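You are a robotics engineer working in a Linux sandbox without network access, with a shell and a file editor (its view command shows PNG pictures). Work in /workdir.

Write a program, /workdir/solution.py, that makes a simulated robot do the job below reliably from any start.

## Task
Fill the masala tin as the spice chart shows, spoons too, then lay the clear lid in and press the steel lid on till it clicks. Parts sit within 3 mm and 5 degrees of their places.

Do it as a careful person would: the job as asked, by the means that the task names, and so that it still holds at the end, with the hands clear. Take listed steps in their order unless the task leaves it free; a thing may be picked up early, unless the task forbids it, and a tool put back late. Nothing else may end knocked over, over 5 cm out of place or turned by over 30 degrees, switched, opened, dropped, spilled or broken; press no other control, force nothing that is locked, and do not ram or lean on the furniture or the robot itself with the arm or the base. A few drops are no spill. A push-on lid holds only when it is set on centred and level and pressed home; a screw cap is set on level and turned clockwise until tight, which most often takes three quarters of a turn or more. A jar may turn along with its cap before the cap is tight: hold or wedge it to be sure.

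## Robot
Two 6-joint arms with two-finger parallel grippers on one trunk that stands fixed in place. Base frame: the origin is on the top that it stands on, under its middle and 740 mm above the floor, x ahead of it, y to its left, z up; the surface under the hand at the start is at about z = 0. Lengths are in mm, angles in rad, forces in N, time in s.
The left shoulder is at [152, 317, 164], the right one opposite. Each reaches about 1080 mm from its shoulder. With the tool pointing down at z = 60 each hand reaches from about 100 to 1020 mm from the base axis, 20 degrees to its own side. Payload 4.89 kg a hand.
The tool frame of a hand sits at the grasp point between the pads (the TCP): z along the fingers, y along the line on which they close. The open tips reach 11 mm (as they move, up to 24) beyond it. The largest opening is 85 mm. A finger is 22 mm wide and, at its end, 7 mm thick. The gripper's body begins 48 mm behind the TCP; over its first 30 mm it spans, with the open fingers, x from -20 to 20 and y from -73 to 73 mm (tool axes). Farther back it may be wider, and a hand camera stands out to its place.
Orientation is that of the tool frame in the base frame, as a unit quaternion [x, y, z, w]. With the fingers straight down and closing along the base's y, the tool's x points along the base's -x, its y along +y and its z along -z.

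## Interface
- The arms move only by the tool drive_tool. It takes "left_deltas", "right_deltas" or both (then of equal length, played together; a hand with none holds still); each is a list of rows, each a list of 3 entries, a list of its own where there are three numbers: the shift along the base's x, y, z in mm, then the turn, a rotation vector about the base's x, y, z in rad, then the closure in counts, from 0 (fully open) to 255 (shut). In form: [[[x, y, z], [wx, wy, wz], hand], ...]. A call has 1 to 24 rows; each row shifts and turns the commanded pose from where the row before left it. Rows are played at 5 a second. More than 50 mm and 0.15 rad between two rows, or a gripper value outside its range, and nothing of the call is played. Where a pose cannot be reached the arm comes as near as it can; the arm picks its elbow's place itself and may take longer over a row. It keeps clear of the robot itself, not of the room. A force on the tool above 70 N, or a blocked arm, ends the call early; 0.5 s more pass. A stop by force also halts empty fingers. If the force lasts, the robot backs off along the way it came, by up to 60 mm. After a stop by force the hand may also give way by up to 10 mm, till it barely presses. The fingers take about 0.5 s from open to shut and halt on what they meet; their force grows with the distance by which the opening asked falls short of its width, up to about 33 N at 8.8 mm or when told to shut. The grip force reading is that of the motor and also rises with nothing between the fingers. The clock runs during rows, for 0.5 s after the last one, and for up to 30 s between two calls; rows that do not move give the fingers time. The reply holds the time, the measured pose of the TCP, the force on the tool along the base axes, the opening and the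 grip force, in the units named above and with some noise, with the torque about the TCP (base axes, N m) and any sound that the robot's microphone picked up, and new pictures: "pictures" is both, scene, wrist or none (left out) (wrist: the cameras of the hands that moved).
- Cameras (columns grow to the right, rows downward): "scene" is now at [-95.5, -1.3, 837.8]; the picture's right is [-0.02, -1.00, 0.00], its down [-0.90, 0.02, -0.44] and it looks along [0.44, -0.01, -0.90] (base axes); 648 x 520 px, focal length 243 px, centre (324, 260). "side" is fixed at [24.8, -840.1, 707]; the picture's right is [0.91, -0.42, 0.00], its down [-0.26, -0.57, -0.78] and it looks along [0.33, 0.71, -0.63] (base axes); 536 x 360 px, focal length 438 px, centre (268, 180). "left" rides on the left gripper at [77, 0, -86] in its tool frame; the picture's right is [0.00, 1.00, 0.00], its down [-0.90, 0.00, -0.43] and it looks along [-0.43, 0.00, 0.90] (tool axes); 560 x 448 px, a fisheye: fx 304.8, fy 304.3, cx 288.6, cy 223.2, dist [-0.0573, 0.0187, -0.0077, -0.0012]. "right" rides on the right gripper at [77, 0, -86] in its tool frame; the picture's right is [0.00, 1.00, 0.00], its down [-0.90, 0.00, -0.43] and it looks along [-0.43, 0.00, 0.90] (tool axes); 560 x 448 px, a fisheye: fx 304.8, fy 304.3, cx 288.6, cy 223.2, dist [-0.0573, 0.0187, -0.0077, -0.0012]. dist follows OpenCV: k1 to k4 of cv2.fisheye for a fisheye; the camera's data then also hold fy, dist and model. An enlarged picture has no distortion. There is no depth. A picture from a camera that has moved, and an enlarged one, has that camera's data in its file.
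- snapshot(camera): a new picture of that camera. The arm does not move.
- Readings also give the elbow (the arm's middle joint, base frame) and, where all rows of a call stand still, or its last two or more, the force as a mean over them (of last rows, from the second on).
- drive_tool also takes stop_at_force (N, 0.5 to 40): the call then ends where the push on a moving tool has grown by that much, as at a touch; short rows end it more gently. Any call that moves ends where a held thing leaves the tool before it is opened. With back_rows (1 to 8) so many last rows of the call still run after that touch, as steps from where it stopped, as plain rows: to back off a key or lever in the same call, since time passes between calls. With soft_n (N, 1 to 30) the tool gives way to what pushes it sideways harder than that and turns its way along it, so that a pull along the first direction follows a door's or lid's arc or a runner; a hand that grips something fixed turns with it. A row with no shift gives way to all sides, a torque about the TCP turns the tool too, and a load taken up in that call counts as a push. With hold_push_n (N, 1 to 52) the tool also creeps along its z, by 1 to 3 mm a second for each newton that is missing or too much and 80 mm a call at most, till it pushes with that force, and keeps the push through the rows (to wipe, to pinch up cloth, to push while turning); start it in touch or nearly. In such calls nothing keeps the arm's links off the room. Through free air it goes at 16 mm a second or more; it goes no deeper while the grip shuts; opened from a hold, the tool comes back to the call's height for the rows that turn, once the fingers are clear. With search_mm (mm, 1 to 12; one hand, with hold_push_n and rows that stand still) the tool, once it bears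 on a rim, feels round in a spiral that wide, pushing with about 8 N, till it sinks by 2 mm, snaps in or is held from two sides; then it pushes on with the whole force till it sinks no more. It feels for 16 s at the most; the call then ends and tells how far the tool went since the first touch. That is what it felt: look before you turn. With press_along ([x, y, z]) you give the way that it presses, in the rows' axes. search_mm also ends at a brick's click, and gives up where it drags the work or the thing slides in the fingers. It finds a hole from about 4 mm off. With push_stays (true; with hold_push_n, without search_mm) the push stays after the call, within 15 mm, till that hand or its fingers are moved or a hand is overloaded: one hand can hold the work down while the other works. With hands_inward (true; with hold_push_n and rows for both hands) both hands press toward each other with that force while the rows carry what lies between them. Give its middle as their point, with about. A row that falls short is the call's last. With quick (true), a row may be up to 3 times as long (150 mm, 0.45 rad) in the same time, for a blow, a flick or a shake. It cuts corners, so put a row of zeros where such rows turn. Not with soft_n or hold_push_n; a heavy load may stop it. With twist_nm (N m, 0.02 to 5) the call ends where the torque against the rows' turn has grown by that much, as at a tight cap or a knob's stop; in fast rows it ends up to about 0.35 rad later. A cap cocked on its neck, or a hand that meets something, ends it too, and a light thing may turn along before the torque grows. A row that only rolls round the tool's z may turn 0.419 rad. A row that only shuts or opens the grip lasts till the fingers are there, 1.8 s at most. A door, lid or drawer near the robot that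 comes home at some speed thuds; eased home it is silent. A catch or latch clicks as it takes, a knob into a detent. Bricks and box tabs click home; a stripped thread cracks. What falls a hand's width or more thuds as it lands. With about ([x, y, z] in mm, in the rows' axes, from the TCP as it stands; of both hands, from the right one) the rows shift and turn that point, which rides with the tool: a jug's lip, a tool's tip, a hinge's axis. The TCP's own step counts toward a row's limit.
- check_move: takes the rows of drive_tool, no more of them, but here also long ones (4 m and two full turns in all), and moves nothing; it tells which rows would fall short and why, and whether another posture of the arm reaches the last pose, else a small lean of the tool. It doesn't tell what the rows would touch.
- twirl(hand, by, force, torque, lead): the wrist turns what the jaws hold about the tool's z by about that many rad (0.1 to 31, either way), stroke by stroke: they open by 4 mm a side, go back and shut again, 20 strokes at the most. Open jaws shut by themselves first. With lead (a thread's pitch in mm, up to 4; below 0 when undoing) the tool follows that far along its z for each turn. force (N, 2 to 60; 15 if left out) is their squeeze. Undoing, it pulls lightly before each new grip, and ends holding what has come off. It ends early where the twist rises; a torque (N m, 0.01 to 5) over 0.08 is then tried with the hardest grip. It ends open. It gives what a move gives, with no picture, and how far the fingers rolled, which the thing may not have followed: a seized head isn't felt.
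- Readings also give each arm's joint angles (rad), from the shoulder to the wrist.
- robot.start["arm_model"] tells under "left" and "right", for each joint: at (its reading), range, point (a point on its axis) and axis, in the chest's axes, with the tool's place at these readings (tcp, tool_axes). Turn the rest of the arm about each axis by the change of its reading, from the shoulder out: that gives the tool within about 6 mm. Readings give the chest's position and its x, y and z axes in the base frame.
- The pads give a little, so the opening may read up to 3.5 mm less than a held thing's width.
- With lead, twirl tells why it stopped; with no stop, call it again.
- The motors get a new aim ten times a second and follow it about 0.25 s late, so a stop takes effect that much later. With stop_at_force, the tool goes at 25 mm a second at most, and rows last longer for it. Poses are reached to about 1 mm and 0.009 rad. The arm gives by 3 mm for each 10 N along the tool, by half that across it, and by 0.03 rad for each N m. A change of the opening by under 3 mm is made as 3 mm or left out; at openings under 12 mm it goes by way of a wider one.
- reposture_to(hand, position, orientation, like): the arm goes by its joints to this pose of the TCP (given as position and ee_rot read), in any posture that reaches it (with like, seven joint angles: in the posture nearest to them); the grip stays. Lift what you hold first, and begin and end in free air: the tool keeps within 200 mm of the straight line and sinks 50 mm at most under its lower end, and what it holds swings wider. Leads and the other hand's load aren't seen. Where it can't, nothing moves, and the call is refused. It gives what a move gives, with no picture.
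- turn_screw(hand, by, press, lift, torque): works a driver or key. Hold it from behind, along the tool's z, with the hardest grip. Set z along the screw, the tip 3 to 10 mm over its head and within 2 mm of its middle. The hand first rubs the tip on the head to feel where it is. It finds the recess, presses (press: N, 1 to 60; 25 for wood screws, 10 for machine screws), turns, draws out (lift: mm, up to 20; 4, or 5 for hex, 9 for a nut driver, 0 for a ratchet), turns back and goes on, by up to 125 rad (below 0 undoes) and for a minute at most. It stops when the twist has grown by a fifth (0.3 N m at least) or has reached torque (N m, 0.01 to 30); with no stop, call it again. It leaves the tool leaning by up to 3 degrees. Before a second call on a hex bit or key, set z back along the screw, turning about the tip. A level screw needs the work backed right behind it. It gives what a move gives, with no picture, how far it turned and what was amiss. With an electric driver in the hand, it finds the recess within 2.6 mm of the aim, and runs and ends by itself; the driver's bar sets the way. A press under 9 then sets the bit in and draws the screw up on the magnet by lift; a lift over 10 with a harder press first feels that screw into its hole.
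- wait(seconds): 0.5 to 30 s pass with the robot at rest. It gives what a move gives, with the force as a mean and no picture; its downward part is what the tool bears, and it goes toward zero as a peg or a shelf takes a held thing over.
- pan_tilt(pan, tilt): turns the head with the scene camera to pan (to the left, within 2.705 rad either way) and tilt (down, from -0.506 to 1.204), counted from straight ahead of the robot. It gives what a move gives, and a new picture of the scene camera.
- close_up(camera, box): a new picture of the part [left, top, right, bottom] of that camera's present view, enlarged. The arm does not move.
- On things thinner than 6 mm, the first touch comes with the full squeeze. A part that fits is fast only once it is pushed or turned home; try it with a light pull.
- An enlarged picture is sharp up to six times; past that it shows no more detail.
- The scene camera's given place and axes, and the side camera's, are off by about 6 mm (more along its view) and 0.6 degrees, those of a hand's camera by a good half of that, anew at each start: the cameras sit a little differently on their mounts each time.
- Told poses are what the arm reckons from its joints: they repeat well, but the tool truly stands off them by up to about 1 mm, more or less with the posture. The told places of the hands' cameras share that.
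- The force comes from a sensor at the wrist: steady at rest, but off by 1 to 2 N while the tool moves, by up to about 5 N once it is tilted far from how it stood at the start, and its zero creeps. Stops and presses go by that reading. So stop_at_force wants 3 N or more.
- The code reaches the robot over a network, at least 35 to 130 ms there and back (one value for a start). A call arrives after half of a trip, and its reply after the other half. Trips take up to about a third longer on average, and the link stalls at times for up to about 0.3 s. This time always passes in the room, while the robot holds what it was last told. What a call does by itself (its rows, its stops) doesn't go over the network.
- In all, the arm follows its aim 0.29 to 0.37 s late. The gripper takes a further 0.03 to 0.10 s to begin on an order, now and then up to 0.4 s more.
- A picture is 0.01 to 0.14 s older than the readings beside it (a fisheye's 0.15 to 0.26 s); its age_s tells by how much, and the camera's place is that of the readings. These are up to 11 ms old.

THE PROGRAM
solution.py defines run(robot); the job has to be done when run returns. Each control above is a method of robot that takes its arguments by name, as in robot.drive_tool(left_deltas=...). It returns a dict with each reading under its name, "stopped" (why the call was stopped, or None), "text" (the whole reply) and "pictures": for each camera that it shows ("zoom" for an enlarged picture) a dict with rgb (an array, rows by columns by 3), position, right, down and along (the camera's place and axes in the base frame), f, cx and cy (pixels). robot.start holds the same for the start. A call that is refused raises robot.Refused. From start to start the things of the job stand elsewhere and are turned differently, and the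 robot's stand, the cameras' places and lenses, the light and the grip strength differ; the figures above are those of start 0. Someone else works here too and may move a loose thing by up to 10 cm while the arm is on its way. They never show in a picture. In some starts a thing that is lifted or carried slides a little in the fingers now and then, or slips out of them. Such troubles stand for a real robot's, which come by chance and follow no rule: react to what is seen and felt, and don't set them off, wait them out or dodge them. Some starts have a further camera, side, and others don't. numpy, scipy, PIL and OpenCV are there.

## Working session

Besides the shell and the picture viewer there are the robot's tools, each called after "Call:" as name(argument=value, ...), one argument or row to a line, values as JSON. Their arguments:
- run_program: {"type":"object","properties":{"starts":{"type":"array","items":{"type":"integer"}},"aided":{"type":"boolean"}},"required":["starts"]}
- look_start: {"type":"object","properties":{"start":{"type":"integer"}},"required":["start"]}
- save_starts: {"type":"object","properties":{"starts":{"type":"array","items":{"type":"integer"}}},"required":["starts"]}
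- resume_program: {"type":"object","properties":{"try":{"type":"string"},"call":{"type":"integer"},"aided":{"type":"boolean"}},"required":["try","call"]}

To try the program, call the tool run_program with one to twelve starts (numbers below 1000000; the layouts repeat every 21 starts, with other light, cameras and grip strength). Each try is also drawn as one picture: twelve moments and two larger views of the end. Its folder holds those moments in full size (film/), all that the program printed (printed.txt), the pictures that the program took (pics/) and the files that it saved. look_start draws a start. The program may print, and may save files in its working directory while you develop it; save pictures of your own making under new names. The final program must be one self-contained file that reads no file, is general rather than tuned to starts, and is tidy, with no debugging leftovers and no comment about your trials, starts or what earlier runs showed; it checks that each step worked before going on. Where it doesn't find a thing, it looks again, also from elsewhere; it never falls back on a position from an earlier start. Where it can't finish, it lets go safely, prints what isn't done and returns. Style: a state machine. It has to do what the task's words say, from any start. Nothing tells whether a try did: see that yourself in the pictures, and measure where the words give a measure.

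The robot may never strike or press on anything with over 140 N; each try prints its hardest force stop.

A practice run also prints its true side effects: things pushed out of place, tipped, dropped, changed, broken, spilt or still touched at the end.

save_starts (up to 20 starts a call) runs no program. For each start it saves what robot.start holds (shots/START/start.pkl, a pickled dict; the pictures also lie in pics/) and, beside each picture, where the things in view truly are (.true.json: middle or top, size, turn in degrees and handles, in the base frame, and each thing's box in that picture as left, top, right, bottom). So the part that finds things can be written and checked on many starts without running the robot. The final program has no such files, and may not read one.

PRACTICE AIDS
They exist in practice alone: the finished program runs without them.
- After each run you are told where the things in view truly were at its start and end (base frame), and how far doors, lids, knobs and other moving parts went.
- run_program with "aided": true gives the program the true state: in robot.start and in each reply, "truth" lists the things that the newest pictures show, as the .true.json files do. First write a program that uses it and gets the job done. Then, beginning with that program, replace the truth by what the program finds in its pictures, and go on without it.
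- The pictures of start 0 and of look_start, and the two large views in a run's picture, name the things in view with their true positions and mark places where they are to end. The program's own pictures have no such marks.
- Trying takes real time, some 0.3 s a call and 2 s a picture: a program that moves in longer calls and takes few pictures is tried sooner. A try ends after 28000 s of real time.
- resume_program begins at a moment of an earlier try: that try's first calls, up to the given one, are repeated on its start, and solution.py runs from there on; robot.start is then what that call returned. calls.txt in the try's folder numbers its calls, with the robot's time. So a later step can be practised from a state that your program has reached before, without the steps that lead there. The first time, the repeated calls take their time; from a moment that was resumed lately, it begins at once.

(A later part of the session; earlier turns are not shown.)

```bash
cd /workdir && cat src/3_view.py src/4a_vision.py
```

```text
# ---------------------------------------------------------------------------------- pictures

class View:
    """A picture with its camera, and how far each pixel sees before the robot itself is in the way.

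    slack is how far the camera's height may be off.
    """

    def __init__(self, picture, capsules, slack=0.0):
        self.picture, self.capsules, self.slack = picture, capsules, slack
        self.position = np.array(picture["position"], float)
        self.axes = np.column_stack([picture[name] for name in ("right", "down", "along")])
        self.log = np.log(picture["rgb"].astype(np.float32) + 8)
        self.sight = np.full(self.log.shape[:2], 1e5, np.float32)
        spheres = [(centre, 1.05 * radius + 1.5) for start, end, radius in capsules
                   for centre in np.linspace(start, end, int(2 * length(end - start) / radius) + 2)]
        for centre, radius in sorted(spheres, key=lambda sphere: -length(sphere[0] - self.position)):
            self._hide_sphere(centre, radius)
        if "dist" in picture:
            rows, columns = np.indices(self.sight.shape)
            self.sight[np.hypot(columns - picture["cx"], rows - picture["cy"]) > 0.93 * picture["f"]] = 0

    def _hide_sphere(self, centre, radius):
        distance = length(centre - self.position)
        if distance > radius + 5:
            ring = heading(around(16))[:, :2] @ np.linalg.svd((centre - self.position)[None])[2][1:]
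            self._hide(centre + radius / np.sqrt(1 - (radius / distance) ** 2) * ring, distance)

    def _hide(self, outline, beyond=0.0):
        pixels = self.project(outline)
        pixels = pixels[np.abs(pixels).max(1) < 9000]
        if len(pixels) > 2:
            cv2.fillConvexPoly(self.sight, cv2.convexHull(pixels.astype(np.int32)), beyond)

    def corrected(self, axes, error):
        """The same picture with its camera shifted and turned by an error that is given in these axes."""
        turn = Rotation.from_rotvec(axes @ error[3:])
        directions = dict(zip(("right", "down", "along"), turn.apply(self.axes.T)))
        return View({**self.picture, **directions, "position": self.position + axes @ error[:3]}, self.capsules)

    def without(self, things, rims=()):
        """The same view with what these things hide masked out, and what lies within the rims of others."""
        view = copy(self)
        view.sight = self.sight.copy()
        for thing in things:
            view._hide(thing.outline())
        for thing in rims:
            view._hide(thing.circle(thing.kind.radius + 3, thing.rim_height))
        return view

    def project(self, points):
        """Columns and rows of points; those that the lens cannot see land far outside."""
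        lens, local = self.picture, (points - self.position) @ self.axes
        off_axis = np.hypot(local[..., 0], local[..., 1]) + 1e-9
        angle = np.arctan2(off_axis, local[..., 2])
        if "dist" in lens:
            spread = angle * np.polyval([*lens["dist"][::-1], 1], angle ** 2)
        else:
            spread = np.tan(angle)
        pixels = local[..., :2] * (spread / off_axis)[..., None] * [lens["f"], lens.get("fy", lens["f"])]
        return np.where(angle[..., None] < 1.3, pixels + [lens["cx"] - 0.5, lens["cy"] - 0.5], -1e4)

    def sample(self, points):
        """Log colours at a grid of points, and which of the points are in plain view."""
        pixels = self.project(points).astype(np.float32)
        colours = cv2.remap(self.log, pixels, None, cv2.INTER_LINEAR, borderMode=cv2.BORDER_REPLICATE)
        return colours, cv2.remap(self.sight, pixels, None, cv2.INTER_NEAREST) > length(points - self.position)

    def sees(self, points):
        return self.sample(points[None])[1][0]

    def grain(self, point):
        """The size of a pixel at this point."""
        return length(point - self.position) / self.picture["f"]

    def colour(self, points):
        """The middling colour of those points that are in view, against the table's."""
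        colours, seen = self.sample(points[None])
        return np.median(colours[seen], 0) - self.table_colour if seen.mean() > 0.25 else np.full(3, np.nan)

    @cached_property
    def table_colour(self):
        """The commonest colour of the surface before the robot."""
        colours, seen = self.sample(grid([0, -650], [550, 650], 10))
        colours = colours[seen]
        if len(colours) < 20:
            raise Trouble("the table is out of sight")
        colour = np.median(colours, 0)
        for width in (0.15, 0.08):
            offsets = length(tint(colours - colour))
            colour = np.median(colours[offsets <= max(width, np.percentile(offsets, 20))], 0)
        return colour


def grid(low, high, pitch, height=0.0):
    """Points over a level rectangle; x runs along the first index."""
    x, y = (np.arange(low[axis], high[axis], pitch) for axis in (0, 1))
    return np.stack(np.broadcast_arrays(x[:, None], y[None], height), -1).astype(float)


def tint(colours):
    """Log colours without their brightness."""
    return colours - colours.mean(-1, keepdims=True)


def best_run(sums):
    """The start and the end of the stretch with the greatest total."""
    totals = np.r_[0, np.cumsum(sums)]
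    end = np.argmax(totals - np.minimum.accumulate(totals))
    return np.argmin(totals[:end + 1]), end


def find_table(views):
    """The rectangle that holds the most of the table's colour and the least of other colours."""
    pitch, half = 8, 1400
    points = grid([-half, -half], [half + 1, half + 1], pitch)
    evidence, counts = np.zeros((2, *points.shape[:2]), np.float32)
    for view in views:
        colours, seen = view.sample(points)
        offset = cv2.GaussianBlur(colours, None, 0.7) - view.table_colour
        seen &= offset.min(-1) < 0.4
        evidence += seen * np.clip(2 - length(tint(offset)) / 0.02, -1, 1)
        counts += seen
    evidence = evidence / np.maximum(counts, 1) - 0.01
    fits = []
    for yaw in np.arange(-45, 45, 0.5):
        aligned = cv2.warpAffine(evidence, cv2.getRotationMatrix2D((half / pitch,) * 2, -yaw, 1), evidence.shape)
        across = (half - 400) // pitch, (half + 400) // pitch
        for _ in range(2):
            along = best_run(aligned[:, slice(*across)].sum(1))
            across = best_run(aligned[slice(*along)].sum(0))
        low, high = (np.array([along, across]).T - 0.5) * pitch - half
        fits.append((aligned[slice(*along), slice(*across)].sum(), Table(np.radians(yaw), low, high)))
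    table = max(fits, key=lambda fit: fit[0])[1]
    if (table.high - table.low).min() < 400:
        raise Trouble("the table is out of sight")
    return table


# ---------------------------------------------------------------------------------- finding and measuring parts

EDGE_STEP = 0.05  # the change of log colour over a pixel that makes half an edge
CUP_INNER_EDGE = (1.6, 1.5)  # how far inside and under the outer one it runs
SEARCH_GRAIN = 1.3  # the largest size of a pixel at which small parts are looked for


def edge_field(view, points):
    """Over a grid: how clear an edge there is, with twice the angle of its normal as a phase; and what is seen."""
    colours, seen = view.sample(points)
    colours = cv2.GaussianBlur(colours, None, 0.6)
    slopes = sum(unit * np.gradient(colours, axis=axis) for axis, unit in enumerate((1, 1j)))
    slopes *= np.clip(view.grain(points) / length(points[1, 0] - points[0, 0]), 1, 2.5)[..., None]
    edges = (slopes ** 2).mean(-1) / ((np.abs(slopes) ** 2).mean(-1) + EDGE_STEP ** 2)
    return ndimage.gaussian_filter((edges * seen).astype(np.complex64), 0.8), seen


def match(view, thing, reach, pitch):
    """Slides a part's contour about its place; returns the places, how well it fits at each, and at which yaw."""
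    half, span = int(thing.kind.radius / pitch) + 2, int(reach / pitch)
    points = thing.place + pitch * grid([-half - span] * 2, [half + span + 1] * 2, 1) + thing.rim_height * UP
    edges, seen = edge_field(view, points)
    scores, yaws = [], thing.yaw + around(36 if thing.kind is SPOON else 1)
    for yaw in yaws:
        contour, normals = replace(thing, place=np.zeros(3), yaw=yaw).contour()
        cells = tuple(np.round(half - contour[:, :2] / pitch).astype(int).T)
        kernel = np.zeros((2 * half + 1,) * 2, np.complex64)
        np.add.at(kernel, cells, np.exp(-2j * bearing(normals)) / len(contour))
        visible = fftconvolve(seen.astype(np.float32), np.abs(kernel), "valid")
        scores.append(fftconvolve(edges, kernel, "valid").real / np.maximum(visible, 0.4))
    places = points[half:-half, half:-half] - thing.rim_height * UP
    return places, np.max(scores, 0), yaws[np.argmax(scores, 0)]


def edge_clearness(colours, spacing):
    """From 0 to 1, how clear an edge there is along rows of colours that have so many samples to a pixel."""
    slopes = length(ndimage.gaussian_filter1d(colours, spacing / 2, axis=1, order=1)) * spacing / np.sqrt(3)
    return ndimage.gaussian_filter1d(slopes / (slopes + EDGE_STEP), spacing / 3, axis=1)


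def trace(view, thing):
    """Where the edge lies along each normal of a part's contour: points, normals, offsets, and clearness.

    Both edges of a cup's thin rim count together; of the edges of other rims, the outer one is taken.
    """
    points, normals = thing.contour()
    edges, outward = (((0, 0), CUP_INNER_EDGE), 0) if thing.kind is CUP else (((0, 0),), 0.35)
    grain = float(np.median(view.grain(points)))
    reach, step = max(2.0, 2.5 * grain), grain / 3
    offsets = np.arange(-reach - 3 * grain, reach + 3 * grain, step)
    along, clearness = np.cross(UP, normals)[:, None] * max(grain, 0.6), 0
    for inward, lower in edges:
        rays = points[:, None] + normals[:, None] * (offsets[:, None] - inward) - lower * UP
        colours = np.mean([view.sample(rays + side * along)[0] for side in (-1, 0, 1)], 0)
        clearness += edge_clearness(colours, grain / step) / len(edges)
    crests = (clearness == ndimage.maximum_filter1d(clearness, 3, axis=1)) & (np.abs(offsets) < reach)
    peaks = np.argmax((crests * clearness * (1 + outward * offsets / reach))[:, 1:-1], 1) + 1
    rows, seen = np.arange(len(peaks)), view.sample(rays)[1].all(1)
    before, at, after = (clearness[rows, peaks + shift] for shift in (-1, 0, 1))
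    found = offsets[peaks] + step * np.clip((after - before) / (4 * at - 2 * before - 2 * after + 1e-9), -0.5, 0.5)
    weights = np.clip(4 * at - 1.2, 0, 1) * crests[rows, peaks]
    return points[seen], normals[seen], found[seen], weights[seen]


def refine(view, thing):
    """Fits a part to the edges near its contour; returns it and the share of its contour that they bear out."""
    thing, share, loose = replace(thing), 0.0, view.slack > 0
    for _ in range(3):
        points, normals, offsets, weights = trace(view, thing)
        seen = len(points) / len(thing.contour()[0])
        if seen < 0.1:
            return thing, 0.0
        sight = points - view.position
        rise, turn = -(normals * sight).sum(1) / sight[:, 2], np.cross(points - thing.place, normals)[:, 2] / 20
        effects = np.column_stack([normals[:, :2], rise * loose, turn, np.full(len(points), not loose)])
        stiffness = np.diag([0.05, 0.05, 0.05, 0.05, 0.04 * len(points) / seen])
        tolerance, change = max(0.6, 0.9 * float(np.median(view.grain(points)))), np.zeros(5)
        for widen in (3, 2, 1.5, 1.5):
            trust = weights / (1 + ((offsets - effects @ change) / (widen * tolerance)) ** 2) ** 2
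            change = np.linalg.solve(effects.T * trust @ effects + stiffness, effects.T * trust @ offsets)
        thing.place, thing.yaw = thing.place + change[:3], thing.yaw + change[3] / 20
        share = (weights * (np.abs(offsets - effects @ change) < 1.5 * tolerance)).mean() * min(1, seen / 0.25)
    return thing, share


def measure(view, thing, reach=7, least_score=0.3, least_share=0.45):
    """The part as this view shows it, if it is within reach of where it should be."""
    fits = []
    for height in np.linspace(-view.slack, view.slack, 2 * int(view.slack / 2) + 1):
        raised = replace(thing, place=thing.place + height * UP)
        places, scores, yaws = match(view, raised, reach, 1.0)
        best = np.unravel_index(np.argmax(scores - 0.03 * length(places - thing.place) / reach), scores.shape)
        fits.append((scores[best], replace(thing, place=places[best], yaw=yaws[best])))
    score, found = max(fits, key=lambda fit: fit[0])
    found, share = refine(view, found)
    return found if score > least_score and share > least_share else None


def measure_held(view, thing):
    """The same for a part in the fingers; of a spoon, only the two ends show between the pads."""
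    if thing.kind is not SPOON:
        return measure(view, thing, 13)
    step, ahead = 0.2, heading(thing.yaw)
    along, slides = np.arange(-36, 36, step), np.arange(-12, 12, step)
    line = thing.place + SPOON.height * UP + along[:, None] * ahead
    colours = view.sample(line + np.linspace(-2, 2, 7)[:, None, None] * np.cross(UP, ahead))[0].mean(0)
    clearness = edge_clearness(colours[None], view.grain(thing.place) / step)[0]
    scores = sum(np.interp(slides + end, along, clearness) for end in (-SPOON.radius, SPOON.radius)) / 2
    best = np.argmax(scores - 0.015 * np.abs(slides))
    return replace(thing, place=thing.place + slides[best] * ahead) if scores[best] > 0.35 else None


def is_bare(colour):
    """Whether a colour, taken against the table's, is that of the table in light or shade."""
    return (length(tint(colour)) < 0.06) & (colour.mean(-1) < 0.3)


def spice_colour(view, cup):
    return view.colour(cup.circle(11, (SPICE_TOP + CUP.height) / 2))


def looks_right(view, thing):
    """Whether the colours within a part's contour are those of its kind."""
    kind, loose = thing.kind, thing.place[2] == 0
    if kind is CUP:
        return not is_bare(spice_colour(view, thing))
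    if kind is SPOON:
        ahead = heading(thing.yaw)
        body = [view.colour(thing.circle(5, 8) - BOWL_OFFSET * ahead), view.colour(thing.circle(2, 10) + 11 * ahead)]
        steel = all(length(tint(colour)) < 0.35 and not is_bare(colour) for colour in body)
        return steel and (is_bare(view.colour(thing.circle(25, 0))) or not loose)
    disc = view.colour(thing.circle(55, kind.rim[1]))
    if kind is CLEAR_LID:
        return not loose or length(tint(disc)) < 0.1 and not is_bare(view.colour(thing.circle(6, kind.height)))
    knob = view.colour(thing.circle(6, kind.rim[1] + STEEL_LID.height - STEEL_LID.rim[1]))
    darker = (disc - knob).mean()
    return not is_bare(disc) and (darker > 0.5 if kind is STEEL_LID else darker < 0.5)


def well_seen(view, thing):
    near = view.grain(thing.place) < (SEARCH_GRAIN if thing.kind is not TIN else 5)
    steep = view.position[2] - thing.place[2] - thing.rim_height > 0.4 * apart(view.position, thing.place)
    needed = 0.85 if thing.kind is SPOON and not thing.fallen else 0.55
    return near and steep and view.sees(thing.contour()[0]).mean() > needed


def unblocked(view, world, thing):
    """A view less the tin, where that stands before a part on the table."""
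    return view.without(tin for tin in world.all(TIN) if thing.place[2] == 0
                        and apart(tin.place, view.position) < apart(thing.place, view.position) + 25
                        and apart(tin.place, thing.place) > TIN.radius)


def measurable(view, thing):
    grazing = thing.flipped and view.position[2] < apart(view.position, thing.place)
    return not thing.tilt and not grazing and view.sees(thing.contour()[0]).mean() > 0.3


def spot(view, world, kind, centre, reach, fallen=False):
    """Yields parts of a kind near a centre that the world does not hold yet.

    A fallen part is also looked for inside others, and a fallen spoon on less evidence, as it gets examined.
    """
    score, share = {CUP: (0.52, 0.45), SPOON: (0.45, 0.6) if fallen else (0.5, 0.8)}.get(kind, (0.42, 0.45))
    areas = [(view.without(world.loose() + world.boards), centre, reach, score)]
    areas += [(view, host.place + SEATS[host.kind, kind] * UP, play(host.kind, kind), score if kind is CUP else 0.62)
              for host in world.things
              if fallen and (host.kind, kind) in SEATS and apart(host.place, centre) < reach + host.kind.radius]
    for shown, middle, reach, score in areas:
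        places, scores, yaws = match(shown, Thing(kind, middle), reach, np.clip(kind.radius / 15, 1.4, 3))
        peaks = (scores == ndimage.maximum_filter(scores, 9)) & (scores > 0.35) & (world.table.inset(places) > -20)
        for index in np.argsort(-scores[peaks])[:20]:
            thing = Thing(kind, places[peaks][index], yaws[peaks][index], fallen=fallen)
            known = any(apart(other.place, thing.place) < 1.8 * kind.rim[0] for other in world.all(kind))
            if known or world.support(kind, thing.place) != middle[2] or not well_seen(shown, thing):
                continue
            found = measure(shown, thing, 4, score, share)
            if found and world.could_hold(found):
                found.place[2] = middle[2]
                if looks_right(shown, found):
                    yield found


def locate(view, world, thing, carried=()):
    """The part where it should be, or else nearby, where it may have been moved with what it carries."""
    with world.changed([thing, *carried]):
        nearby = spot(view, world, thing.kind, thing.place, 140) if carried or thing.place[2] == 0 else iter(())
        return measure(view, thing) or next(nearby, None)


def side_up(views, spoon):
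    """The spoon, lying that way up for which views from different sides agree on its place."""
    fits = [(1.8, None)]
    for flipped in (False, True):
        found = [fit for fit in (measure(view, replace(spoon, flipped=flipped), 12) for view in views) if fit]
        if len(found) > 1:
            places = np.array([fit.place for fit in found])
            middle = np.median(places, 0)
            fits.append((np.median(apart(places, middle)), replace(found[0], place=middle, fallen=False, tilt=0.0)))
    return min(fits, key=lambda fit: fit[0])[1]


def take_stock(view, world, kinds, strayed=()):
    """Measures the loose parts of these kinds again and adds missing ones; returns those gone from their place.

    The strayed kinds are also looked for inside other parts.
    """
    gone = []
    for kind in kinds:
        count = COUNTS[kind]
        for thing in world.all(kind):
            shown = view.without([other for other in world.loose() + world.boards if other is not thing])
            if thing.place[2] == 0 and kind is not TIN and well_seen(shown, thing):
                found = measure(shown, thing)
                thing.misses = 0 if found else thing.misses + 1
                if found:
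                    thing.place, thing.yaw = found.place, found.yaw
                    thing.colours += [spice_colour(shown, thing)] if kind is CUP else []
                elif thing.misses > 1 or not looks_right(shown, thing):
                    gone.append(thing)
        if len(world.all(kind)) < count:
            reach = 420 if kind is not TIN else 700
            for found in spot(view, world, kind, view.position * [1, 1, 0], reach, kind in strayed):
                found.colours = [spice_colour(view, found)] if kind is CUP else []
                world.things.append(found)
                if len(world.all(kind)) == count:
                    break
    return gone


def name_cups(world):
    cups = world.all(CUP)
    colours = np.nan_to_num([np.nanmedian(cup.colours, 0) for cup in cups])
    weights = [min(len(cup.colours), 4) for cup in cups]
    for cup, spice in zip(cups, name_spices(colours, weights)):
        cup.spice = spice


def fit_camera(sightings):
    """How a hand's camera is shifted and turned on its mount, and how far the views then still disagree.

    A sighting is a view, the tool's axes at the time, and the tin as that view shows it.
    """
    rays = []
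    for view, axes, tin in sightings:
        points, normals, offsets, weights = trace(view, tin)
        rays.append((view.position, axes, (points + normals * offsets[:, None] - view.position) @ axes, weights))

    def misfits(unknowns):
        shift, turn, middle = np.split(unknowns, [3, 6])
        rows = []
        for position, axes, sight, weights in rays:
            camera, sight = position + axes @ shift, Rotation.from_rotvec(turn).apply(sight) @ axes.T
            points = camera + sight * (TIN.rim[1] - camera[2]) / sight[:, 2:]
            rows.append((apart(points, middle) - TIN.rim[0]) * weights)
        return rows

    spreads = np.array([4, 4, 4, 0.005, 0.005, 0.0005])  # a round rim tells nothing of a roll about the tool's z
    fit = least_squares(lambda unknowns: np.concatenate([*misfits(unknowns), unknowns[:6] / spreads]),
                        np.r_[np.zeros(6), sightings[0][2].place[:2]], loss="soft_l1", f_scale=0.5, x_scale="jac")
    return fit.x[:6], max(np.median(np.abs(row)) for row in misfits(fit.x))
```

```bash
cd /workdir && cat src/4b_chart.py src/4c_tipped.py src/6_grasp.py
```

```text
# ---------------------------------------------------------------------------------- reading the chart

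CHART_WIDTH, LEAFLET_WIDTH = 300.0, 420.0
CHART_MIDDLE, CHART_RING, CHART_DISC = 139.5, 84.0, 38.0
SPICE_COLOURS = {
    "salt": (180, 182, 182), "chilli": (141, 43, 34), "coriander": (154, 136, 91), "mustard": (38, 33, 34),
    "turmeric": (167, 130, 24), "cumin": (92, 66, 44), "cardamom": (96, 122, 59)}


def name_spices(colours, weights=1):
    """The spice for each of seven log colours, judged against each other."""
    known, colours = np.log(np.array(list(SPICE_COLOURS.values())) + 8), np.array(colours)
    offsets = (colours - colours.mean(0))[:, None] - (known - known.mean(0))
    costs = length(tint(offsets)) ** 2 + 0.5 * offsets.mean(-1) ** 2
    return [list(SPICE_COLOURS)[index] for index in linear_sum_assignment((costs.T * weights).T)[1]]


def sheet_fit(view, width, feet, yaw, inset):
    """For each foot, how much whiter each edge of a sheet that stands there is inside than outside."""
    sheet = Board(width, np.zeros(3), yaw)
    whiteness, seen = [], True
    for margin in (-inset, inset):
        corners = sheet.corners(margin)
        border = np.linspace(corners, np.roll(corners, 1, 0), 10)[1:-1].reshape(-1, 3)
        colours, plain = view.sample(feet[:, None] + border)
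        whiteness.append(colours.min(-1))
        seen &= plain
    return (np.tanh((whiteness[0] - whiteness[1]) / 0.4) * seen).reshape(len(feet), -1, 4).mean(1)


def fit_board(views, rough, rise=0):
    """A board lined up closely with its sheet's edges; rise makes up for a camera that is not calibrated."""
    board = rough
    for step, span in ((5, range(-6, 7)), (2, range(-3, 4)), (1, range(-2, 3))):
        feet = board.foot + step * np.array(list(product(span, span, range(-rise, rise + 1))))
        yaws = board.yaw + step * np.linspace(-0.01, 0.01, 7)
        fits = [[sheet_fit(view, board.width, feet, yaw, step + 1) for yaw in yaws] for view in views]
        strays = length(feet - rough.foot) + 300 * np.abs(yaws - rough.yaw)[:, None]
        scores = np.mean(fits, (0, 3)) - 0.0005 * strays
        turn, index = np.unravel_index(np.argmax(scores), scores.shape)
        board = Board(board.width, feet[index], yaws[turn])
    return board


def find_boards(view, table):
    """The spice chart and the leaflet, or nothing if either is not in view."""
    feet, boards = turned(grid([250, -700], [750, 700], 9).reshape(-1, 3).T[..., None], table.yaw), []
    for width in (LEAFLET_WIDTH, CHART_WIDTH):
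        yaws = table.yaw + np.radians(np.arange(-16, 17, 4))
        fits = np.array([sheet_fit(view, width, feet, yaw, 10) for yaw in yaws])
        scores = (fits.mean(-1) + fits.min(-1)) / 2
        turn, index = np.unravel_index(np.argmax(scores), scores.shape)
        if scores[turn, index] < 0.3:
            return []
        boards.append(fit_board([view], Board(width, feet[index], yaws[turn])))
        feet = feet[apart(feet, boards[0].foot) > CHART_WIDTH]
    return boards[::-1]


def read_chart(view, chart):
    """The spice in each slot and the slots with a spoon; slot 0 is the middle, then clockwise from the top."""
    chart, colours, icons = fit_board([view], chart, rise=3), [], []
    disc = grid([-1, -1], [1, 1], 0.05).reshape(-1, 3)
    disc = disc[length(disc) < 0.8]
    icon = (np.abs(disc[:, 0]) < 0.5) & (np.abs(disc[:, 1] + 0.55) < 0.15)
    for middle in [np.zeros(3), *(CHART_RING * heading(np.pi / 2 - around(6)))]:
        right, up, _ = (middle + CHART_DISC * disc).T
        samples, seen = view.sample(chart.point(right, CHART_MIDDLE + up)[None])
        if not seen.all():
            return None
        colours.append(np.median(samples[0], 0))
        icons.append((length(samples[0, icon] - colours[-1]) > 0.4).mean())
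    with_spoon = np.flatnonzero(np.array(icons) > 0.2).tolist()
    return (name_spices(colours), with_spoon) if len(with_spoon) == COUNTS[SPOON] else None


# ---------------------------------------------------------------------------------- parts that have landed askew

SPOKES = heading(around(24))
FLAT_HANDLE = np.clip(SPOKES * [1.03, 4, 0], -1, 1) * [16, HANDLE_HALF_WIDTH, 0] + [15, 0, SPOON.height]
HANDLE_LOOP = FLAT_HANDLE - (FLAT_HANDLE[:, :1] - SPOON.radius).clip(0) * [1, 0, 1]  # its end is bent down to a foot
LOOPS = {  # the edges of each kind
    CUP: [28.6 * SPOKES + 40 * UP, 27 * SPOKES, 26.3 * SPOKES + SPICE_TOP * UP],
    SPOON: [10 * SPOKES + [-BOWL_OFFSET, 0, 10], 6.5 * SPOKES + [-BOWL_OFFSET, 0, 0], HANDLE_LOOP],
    CLEAR_LID: [91 * SPOKES + 3 * UP, 9 * SPOKES + 18 * UP],
    STEEL_LID: [94.7 * SPOKES + 14.8 * UP, 99 * SPOKES, 15 * SPOKES + 36 * UP]}
STEEPEST = {CUP: 1.53, SPOON: np.pi, CLEAR_LID: 0.45, STEEL_LID: 0.45}
DECOYS = {SPOON: CUP, CLEAR_LID: TIN, STEEL_LID: TIN}
FIT_ROUNDS = (  # the blur of the edges in pixels, how many lies are kept, and how often each is varied
    (3.5, 2000, 20), (2.5, 500, 30), (1.8, 120, 60), (1.2, 30, 100), (0.8, 10, 200), (0.5, 1, 1))


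@dataclass
class Lies:
    """A batch of ways in which a part might lie: where its middle is, and its own axes."""
    kind: Kind
    middles: np.ndarray
    axes: np.ndarray

    @classmethod
    def scattered(cls, world, kind, centre, random, count=200_000):
        """Lies on the table or on the tin's floor, or perched in the tin or on its rim."""
        least, reach = np.cos(STEEPEST[kind]), 55 if kind is SPOON else 95
        tilts = np.arccos(least + (1 - least) * random.uniform(-0.3, 1.1, count).clip(0, 1))
        ways, spins, sides = random.uniform(-np.pi, np.pi, (3, count))
        lies = cls(kind, centre * [1, 1, 0] + reach * np.sqrt(random.random((count, 1))) * heading(sides),
                   Rotation.from_euler("ZYZ", np.column_stack([ways, tilts, spins])).as_matrix())
        lies.middles[:, 2] = -lies.heights().min(1)
        for tin in world.all(TIN):
            perches = TIN_FLOOR + random.uniform(-60 if kind is CUP else 10, 66, count).clip(0, 62)
            lies.middles[:, 2] += perches * (apart(lies.middles, tin.place) < TIN.radius + 5)
        return lies

    def __getitem__(self, index):
        return Lies(self.kind, self.middles[index], self.axes[index])

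    @property
    def tilts(self):
        return np.arccos(self.axes[..., 2, 2].clip(-1, 1))

    def heights(self):
        """How high the points of its edges are over its middle."""
        return self.axes[..., 2, :] @ (np.concatenate(LOOPS[self.kind]) - self.kind.middle).T

    def varied(self, spread, random):
        """The lies, each moved by about so many mm; some are also turned over or spun, a spoon about its bowl."""
        turns = random.normal(0, spread / self.kind.radius, self.middles.shape)
        turns[::3, 0] += np.pi * (self.kind not in LIDS)
        turns[::2, 2] += random.uniform(-np.pi, np.pi, len(turns[::2]))
        axes = self.axes @ Rotation.from_euler("XYZ", turns).as_matrix()
        pivot = (LOOPS[SPOON][0].mean(0) - SPOON.middle) * (self.kind is SPOON)
        return Lies(self.kind, random.normal(self.middles + (self.axes - axes) @ pivot, spread), axes)

    def rate(self, view, picture):
        """How well the edges of a picture bear out each lie."""
        loops = np.array(LOOPS[self.kind])
        points = loops - self.kind.middle
        rays = np.einsum("ni,nij->nj", view.position - self.middles, self.axes)[:, None, None] - points
        shown = ((rays * SPOKES).sum(-1) > 0) | ((rays[..., 2] > 0) == (loops[..., 2] > 0))
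        shown[:, -1] |= self.kind is SPOON
        if self.kind is CUP:
            to_mouth = (CUP.height - SPICE_TOP) / np.maximum(rays[:, 2, :, 2:], 1)
            shown[:, 2] = apart(loops[2] + to_mouth * rays[:, 2], UP) < 25
        pixels = view.project(self.middles[:, None] + points.reshape(-1, 3) @ self.axes.transpose(0, 2, 1))
        edges = cv2.remap(picture, pixels.astype(np.float32), None, cv2.INTER_LINEAR).reshape(rays.shape)
        spots = (pixels @ [1, 1j]).reshape(shown.shape)
        along = np.roll(spots, 1, -1) - np.roll(spots, -1, -1) + 1e-6
        fits = -((edges @ [1, 1j, 0]) * along.conj() / along).real - 0.2 * edges[..., 2]
        girths = length(np.diff(loops, axis=1)).mean(1) * len(SPOKES)
        return ((shown * fits * np.abs(along)).sum(2) / (2 * girths)).sum(1) * view.grain(self.middles)


def edge_picture(view, decoys, blur):
    """The edges of a whole picture, as edge_field gives them, in two channels; and what is seen in a third.

    The rims of the decoys, which would pass for the part that is sought, count as not seen.
    """
    colours, seen = cv2.GaussianBlur(view.log, None, 0.8), (view.sight > 1000).astype(np.uint8)
    for decoy in decoys:
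        for pixel in view.project(decoy.contour()[0]).astype(int):
            cv2.circle(seen, pixel, 7 if decoy.kind is TIN else 4, 0, cv2.FILLED)
    slopes = np.gradient(colours, axis=1) + 1j * np.gradient(colours, axis=0)
    edges = (slopes ** 2).mean(-1) / ((np.abs(slopes) ** 2).mean(-1) + EDGE_STEP ** 2) * seen
    return cv2.GaussianBlur(np.dstack([edges.real, edges.imag, seen]).astype(np.float32), None, blur)


def best_lie(views, world, kind, centre, random):
    """The lie near a centre that fits the views best, and its score."""
    lies = Lies.scattered(world, kind, centre, random)
    for blur, kept, copies in FIT_ROUNDS:
        steady = (lies.tilts < STEEPEST[kind] + 0.04 + 0.02 * blur) | (lies.tilts > np.pi - 0.1 - 0.05 * blur)
        room = np.min([world.room(lies.middles), from_feet(lies.middles), lies.middles[:, 2]], 0)
        lies = lies[steady & (room > kind.waist - 6)]
        if not len(lies.middles):
            return None, 0.0
        batches = [lies[first:first + 2000] for first in range(0, len(lies.middles), 2000)]
        pictures = [edge_picture(view, world.all(DECOYS.get(kind)), blur) for view in views]
        scores = np.mean([np.concatenate([batch.rate(view, picture) for batch in batches])
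                          for view, picture in zip(views, pictures)], 0)
        scores[lies.tilts > STEEPEST[kind] + 1] *= 0.68  # an upright cup has all the edges of one that is upside down
        best = np.argsort(-scores)[:kept]
        lie, lies = lies[best[0]], lies[np.repeat(best, copies)].varied(0.9 * blur, random)
    return lie, scores.max()


def find_askew(views, world, kind, centre, random):
    """A part near a centre that these views show and the world does not hold, however it lies."""
    others = [thing for thing in world.things
              if thing.kind is not TIN and (kind in (CUP, thing.kind) or thing.place[2] == 0)]
    views = [view.without(world.boards, rims=others) for view in views]
    lie, score = best_lie(views, world, kind, centre, random) if len(views) > 1 else (None, 0.0)
    if score < (0.42 if kind is SPOON else 0.22):
        return None
    thing = Thing(kind, lie.middles - kind.middle, bearing(lie.axes[:, 2]), tilt=lie.tilts)
    support = world.support(kind, thing.place)
    if kind is SPOON:
        level = lie.middles[2] + lie.heights().max() < support + SPOON.height + 5.5
    else:
        level = thing.tilt * kind.radius < 8 and thing.place[2] < support + 3.5
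    if level:
        thing.place[2], thing.tilt = support, 0.0
    elif kind is SPOON and thing.place[2] > 10:
        downhill = -np.sign(lie.axes[2, 0]) * lie.axes[:, 0]
        thing.yaw, thing.tilt = bearing(downhill), np.arcsin(-downhill[2])
    if kind is CUP:
        thing.colours = [np.zeros(3)] if thing.tilt else [spice_colour(view, thing) for view in views]
    return thing


def odd_spots(view, world):
    """Places on the table where something at least as large as a cup shows that the world does not hold."""
    points = grid(view.position - 300, view.position + 300, 4)
    colours, seen = view.without(world.things + world.boards).sample(points)
    seen &= (view.grain(points) < SEARCH_GRAIN) & (world.table.inset(points) > 30) & (from_feet(points) > 20)
    odd = seen & ~is_bare(0.8 * (cv2.GaussianBlur(colours, None, 1) - view.table_colour))
    hidden = points[ndimage.uniform_filter(odd.astype(float), 8) > 0.8]
    return (hidden + (view.position - hidden) * CUP.radius / view.position[2]) * [1, 1, 0]


# ---------------------------------------------------------------------------------- choosing grips

RELEASE = 4.0  # how much wider than a part the fingers open to leave it in the tin
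SOMERSAULT = np.radians(114)
LEANS = np.radians([0, 15, -15, 27, -27, 38, -38, 48, 57])


@dataclass(frozen=True)
class Grip:
    """A way to take a part.

    The pads close from opening to width, reaching depth under the height top but staying over floor. Their
    middle is off the part's by aside (along the tool's y) and by along (toward the part's yaw). turn is the
    hand's yaw against the part's, where that matters. They are told to close to shut; from a light grip they
    open without springing wide. leeway bounds how far from width they may come to rest.
    """
    width: float
    opening: float
    top: float
    depth: float
    floor: float = 0.0
    aside: float = 0.0
    along: float = 0.0
    turn: float = None
    shut: float = 0.0
    leeway: tuple = (-3.5, 2.5)

    def poses(self, arm, thing, pitch=0.0, yaws=None):
        if yaws is None:
            yaws = around(120) if self.turn is None else thing.yaw + self.turn + around(2)
        lean, reach = abs(np.sin(pitch)), tip_reach(self.width)
        corner = max(self.floor + 2, self.top - self.depth - 14 * lean)
        offset = [(reach - FINGER_HALF_WIDTH) * np.sin(pitch), self.aside,
                  corner + FINGER_HALF_WIDTH * lean + reach * np.cos(pitch)]
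        places = thing.place + self.along * heading(thing.yaw) + turned(offset, yaws)
        return arm.unwound(np.column_stack([places, yaws, np.full_like(yaws, pitch)]))

    def hover(self, poses, gap=12):
        """Back along the tool from these poses, to where the fingertips are over the part."""
        pitch = poses[..., 4]
        return backed_off(poses, (self.depth + 14 * np.abs(np.sin(pitch)) + gap) / np.cos(pitch))

    def holds(self, arm):
        return self.leeway[0] < arm.opening - self.width < self.leeway[1] and arm.reading("gripper_force") > 2.5


BY_SIDES = Grip(58, WIDE_OPEN, 40, 15)
BY_WALL = Grip(5.5, 26, 40, 13, floor=SPICE_TOP, aside=27)
BY_HANDLE = Grip(8, 30, 10, 5.5, along=9.5, turn=0, shut=5.5)
BY_FOOT = Grip(8, 30, 10, 8, along=16, turn=0)
BY_BOWL = Grip(20, 66, 10, 8, along=-BOWL_OFFSET, leeway=(-5, 25))
BY_TIPS = Grip(42, 58, 10, 8, turn=np.pi / 2)
BY_ENDS = Grip(40, 66, 49, 18, turn=np.pi / 2)
GRIPS_TO_PLACE = {
    CUP: (BY_SIDES, BY_WALL),
    SPOON: (BY_HANDLE,),
    CLEAR_LID: (Grip(19, 54, 18, 12, floor=3),),
    STEEL_LID: (Grip(29, 64, 36, 17, floor=16),)}


def grips_to_shift(thing):
    """The grips that do to move a part as it lies."""
    kind, cosine, sine = thing.kind, np.cos(thing.tilt), np.sin(thing.tilt)
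    if kind in LIDS:
        return [replace(grip, turn=0 if thing.tilt > 0.1 else None) for grip in GRIPS_TO_PLACE[kind]]
    if kind is CUP and thing.tilt > 0.1:
        return [BY_ENDS] + [Grip(56, WIDE_OPEN, 55, 43 - shift * cosine, along=shift * sine, turn=0)
                            for shift in (0, 7, -7, 14)]
    if kind is SPOON and thing.tilt and thing.place[2] > 10:  # by its upper end, over the rims of the cups
        return [Grip(20, 32, 30, 27 - 14 * sine, floor=TIN_FLOOR + CUP.height - 1.7 - thing.place[2],
                     along=-14 * cosine, turn=0, leeway=(-21, 4))]
    if kind is SPOON and thing.tilt:  # it lies on its side on the table
        return [replace(BY_TIPS, top=17, depth=18, floor=-thing.place[2], turn=0)]
    if kind is SPOON and thing.place[2] > 0:
        return [replace(BY_FOOT, along=12.5) if thing.flipped else BY_HANDLE]
    return GRIPS_TO_PLACE[CUP] if kind is CUP else [BY_FOOT if thing.flipped else BY_HANDLE, BY_TIPS, BY_BOWL]


def righting_swing(poses, thing):
    """The change of pitch that brings a tilted part, taken with such a pose, as near level as the hand can lean."""
    swing = -thing.tilt * np.cos(poses[..., 3] - thing.yaw)
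    return np.clip(swing, np.minimum(-0.66 - poses[..., 4], 0), np.maximum(0.84 - poses[..., 4], 0))


class Hold:
    """A part in a hand: where it is from the TCP, and how it is turned, both with the tool's yaw taken out."""

    def __init__(self, arm, thing, grip):
        self.arm, self.thing, self.grip = arm, thing, grip
        pose = arm.pose
        self.offset, self.turn, self.pitch = turned(thing.place - pose[:3], -pose[3]), thing.yaw - pose[3], pose[4]
        if thing.kind in LIDS:  # the pads centre the knob
            self.offset[1] = 0.0
        if grip.turn == 0:  # they centre and straighten the handle
            self.offset[1], self.turn = 0.0, np.pi * round(self.turn / np.pi)
        if thing.tilt:  # it is set down with the hand swung over
            swing = righting_swing(pose, thing)
            middle = Rotation.from_rotvec([0, swing, 0]).apply(self.offset + thing.kind.middle)
            self.offset = middle - thing.kind.middle_height(thing.tilt - abs(swing)) * UP
            self.pitch += swing
        if grip is BY_WALL:  # the cup sags, and its foot swings toward the pads
            self.offset[1:] = 2.3 - grip.aside, self.offset[2] - 2
        self.first_offset = self.offset

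    def note(self, found):
        """Takes over where a picture shows the part; returns how far it has slid since it was taken."""
        pose = self.arm.pose
        slide = turned(found.place - self.carried(pose).place, -pose[3])
        if self.thing.kind not in LIDS or length(slide) > 1.5:
            self.offset = self.offset + slide * [1, self.grip is not BY_WALL, 0]
        return length(self.offset - self.first_offset)

    def carried(self, pose):
        """The part as it is when the hand has this pose."""
        return replace(self.thing, place=pose[:3] + turned(self.offset, pose[3]), yaw=pose[3] + self.turn)

    def poses(self, place, yaws):
        """The hand's poses that bring the part to a place."""
        places = place - turned(self.offset, yaws)
        return self.arm.unwound(np.column_stack([places, yaws, np.full_like(yaws, self.pitch)]))

    def load(self):
        pose = np.array([0, 0, 0, 0, self.pitch])
        return self.carried(pose).outline() @ tool_axes(pose)


@dataclass(eq=False)
class Pick:
    """How to take a part up; direct if it can go to its place from there."""
    arm: Arm
    thing: Thing
    grip: Grip
    pose: np.ndarray
    opening: float
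    score: float
    direct: bool = False

    @property
    def roomy(self):
        return self.opening >= self.grip.width + 12

    def count_like(self, others):
        return sum(other.arm is self.arm and effort(other.pose, self.pose) < 35 for other in others)


def rate(world, arm, stations, opening, thing, least_room, enough_room, load=None):
    """Scores for pose candidates that each pass through several stations; -inf for those that do not fit."""
    room, own = world.margins(arm, np.concatenate(stations), opening, load, skip=[thing])
    room, own = (margin.reshape(len(stations), -1).min(0) for margin in (room, own))
    wrist_turn = np.abs(twist(arm.hand, stations[0]))
    score = 20 * np.minimum(room / enough_room, 1) + 0.25 * np.minimum(own, 30) - 0.6 * wrist_turn
    return np.where((room >= least_room) & (own >= 0), score, -np.inf)


def rate_picks(world, arm, thing, grip, pitch):
    """Poses to take a part, their scores, and the widest opening with which any of them fits."""
    poses = grip.poses(arm, thing, pitch)
    hover = grip.hover(poses)
    stations = [poses, (poses + hover) / 2, hover, shifted(poses, 14 * UP)]
    openings = grip.opening, grip.width + 12, grip.width + 6, grip.width + RELEASE
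    for opening, least_room in zip(openings, (5, 2, 0, -1)):
        scores = rate(world, arm, stations, opening, thing, least_room, 20)
        if np.isfinite(scores).any():
            break
    blind = np.minimum(*world.margins(arm, hover, opening, sight_line(35), skip=[thing])) < 0
    scores -= 0.4 * (grip.opening - opening) + 12 * abs(pitch) + 15 * blind
    if grip is BY_BOWL:
        askew = poses[:, 3] - thing.yaw
        scores -= 8 + 10 * np.abs(np.sin(2 * askew)) + 10 * np.abs(np.sin(askew))
    return poses, scores, opening


def over_tin(poses, target):
    """The poses raised so that a part bound for the target is clear above the tin."""
    return shifted(poses, (TIN.height + 12 - target.place[2]) * UP)


def rate_puts(world, arm, poses, thing, grip, target, least_room):
    stations = [poses, shifted(poses, 8 * UP), over_tin(poses, target)]
    return rate(world, arm, stations, grip.width + RELEASE, thing, least_room, 4)


class Placing:
    """The ways in which the arms could put a part in its place; ease is the best one's score, or -inf."""

    def __init__(self, world, thing, target):
        self.world = world
        for least_room, grip in product((1.2, 0.0, -2.0), GRIPS_TO_PLACE[thing.kind]):
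            self.grip = grip
            self.scores = {arm: rate_puts(world, arm, grip.poses(arm, target), thing, grip, target, least_room)
                           for arm in world.arms}
            self.ease = np.max(list(self.scores.values()))
            if np.isfinite(self.ease):
                break

    def picks(self, thing):
        """Picks that lead straight to the place, with the part where thing says."""
        for arm, puts in self.scores.items():
            if np.isfinite(puts).any():
                poses, scores, opening = rate_picks(self.world, arm, thing, self.grip, 0.0)
                scores = scores + (puts if self.grip is BY_HANDLE else puts.max())
                scores -= 0.02 * apart(poses, SHOULDERS[arm.hand])
                yield from (Pick(arm, thing, self.grip, pose, opening, score, True)
                            for pose, score in zip(poses, scores) if np.isfinite(score))


def somersault(pose, spoon):
    """The poses that stand a spoon, taken by its foot with this pose, up on its bowl's edge and tip it past that."""
    way = -np.sign(pose[4])
    angles, pivot = np.linspace(0, SOMERSAULT, 8), spoon.place - SPOON.radius * heading(spoon.yaw)
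    turns = Rotation.from_rotvec(np.outer(way * angles, heading(pose[3] + np.pi / 2)))
    places = pivot + 3 * UP + turns.apply(pose[:3] - pivot)
    return np.column_stack([places, np.full(8, pose[3]), pose[4] + way * angles])


class Righting:
    """The ways in which the arms could turn over a spoon that lies upside down."""

    def __init__(self, world):
        self.world, self.ease = world, 0.0

    def picks(self, spoon):
        """Picks that lean over the handle's end and leave room to swing the hand to the other side."""
        for arm, pitch in product(self.world.arms, np.radians([-38, -48, 48, 57])):
            poses, scores, opening = rate_picks(self.world, arm, spoon, BY_FOOT, pitch)
            index = int(pitch < 0)
            swing = somersault(poses[index], spoon)
            score = scores[index] + rate(self.world, arm, swing[:, None], BY_FOOT.opening, spoon, 3, 20)[0]
            if np.isfinite(score):
                yield Pick(arm, spoon, BY_FOOT, poses[index], opening, score, True)


def shifting_picks(world, thing):
    """Picks, leaning if need be, that do to move a part somewhere handier."""
    for arm, grip, pitch in product(world.arms, grips_to_shift(thing), LEANS):
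        if grip is not BY_WALL or pitch == 0:
            poses, scores, opening = rate_picks(world, arm, thing, grip, pitch)
            swing = righting_swing(poses, thing)
            scores -= 25 * np.maximum(thing.tilt - np.abs(swing) - 0.2, 0)
            if thing.kind in LIDS:  # a knob is best taken along its axis
                scores -= 150 * thing.tilt * np.abs(pitch + swing)
            yield from (Pick(arm, thing, grip, pose, opening, score)
                        for pose, score in zip(poses, scores) if np.isfinite(score))


def varied(picks, count):
    """The best picks that differ clearly from each other."""
    chosen = []
    for pick in sorted(picks, key=lambda pick: -pick.score):
        if len(chosen) < count and not pick.count_like(chosen):
            chosen.append(pick)
    return chosen


def spots_aside(world, hold, placing):
    """Poses that set a held part down on a free spot from which it can go straight to its place, best first."""
    thing, arm = hold.thing, hold.arm
    spots = grid([60, -650], [620, 650], 20).reshape(-1, 3)
    gaps = np.min([world.room(spots + 2 * UP, [thing]), world.table.inset(spots), from_feet(spots) - 42], 0)
    gaps -= thing.kind.radius
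    costs = apart(spots, thing.place) + 0.5 * apart(spots, world.all(TIN)[0].place) - 6 * np.minimum(gaps, 55)
    tried = []
    for index in np.argsort(costs):
        spot = spots[index]
        if gaps[index] < 14 or any(apart(spot, other) < 35 for other in tried):
            continue
        tried.append(spot)
        poses = hold.poses(spot, around(36))
        scores = rate(world, arm, [poses, hold.grip.hover(poses), shifted(poses, 20 * UP)],
                      hold.grip.opening, thing, 8, 20) - 2 * np.abs(poses[:, 3] - arm.pose[3])
        if np.isfinite(scores).any():
            pose = poses[np.argmax(scores)]
            moved = hold.carried(pose)
            with world.changed([thing], [moved]):
                handy = any(pick.opening == pick.grip.opening for pick in placing.picks(moved))
            if handy:
                yield pose
```

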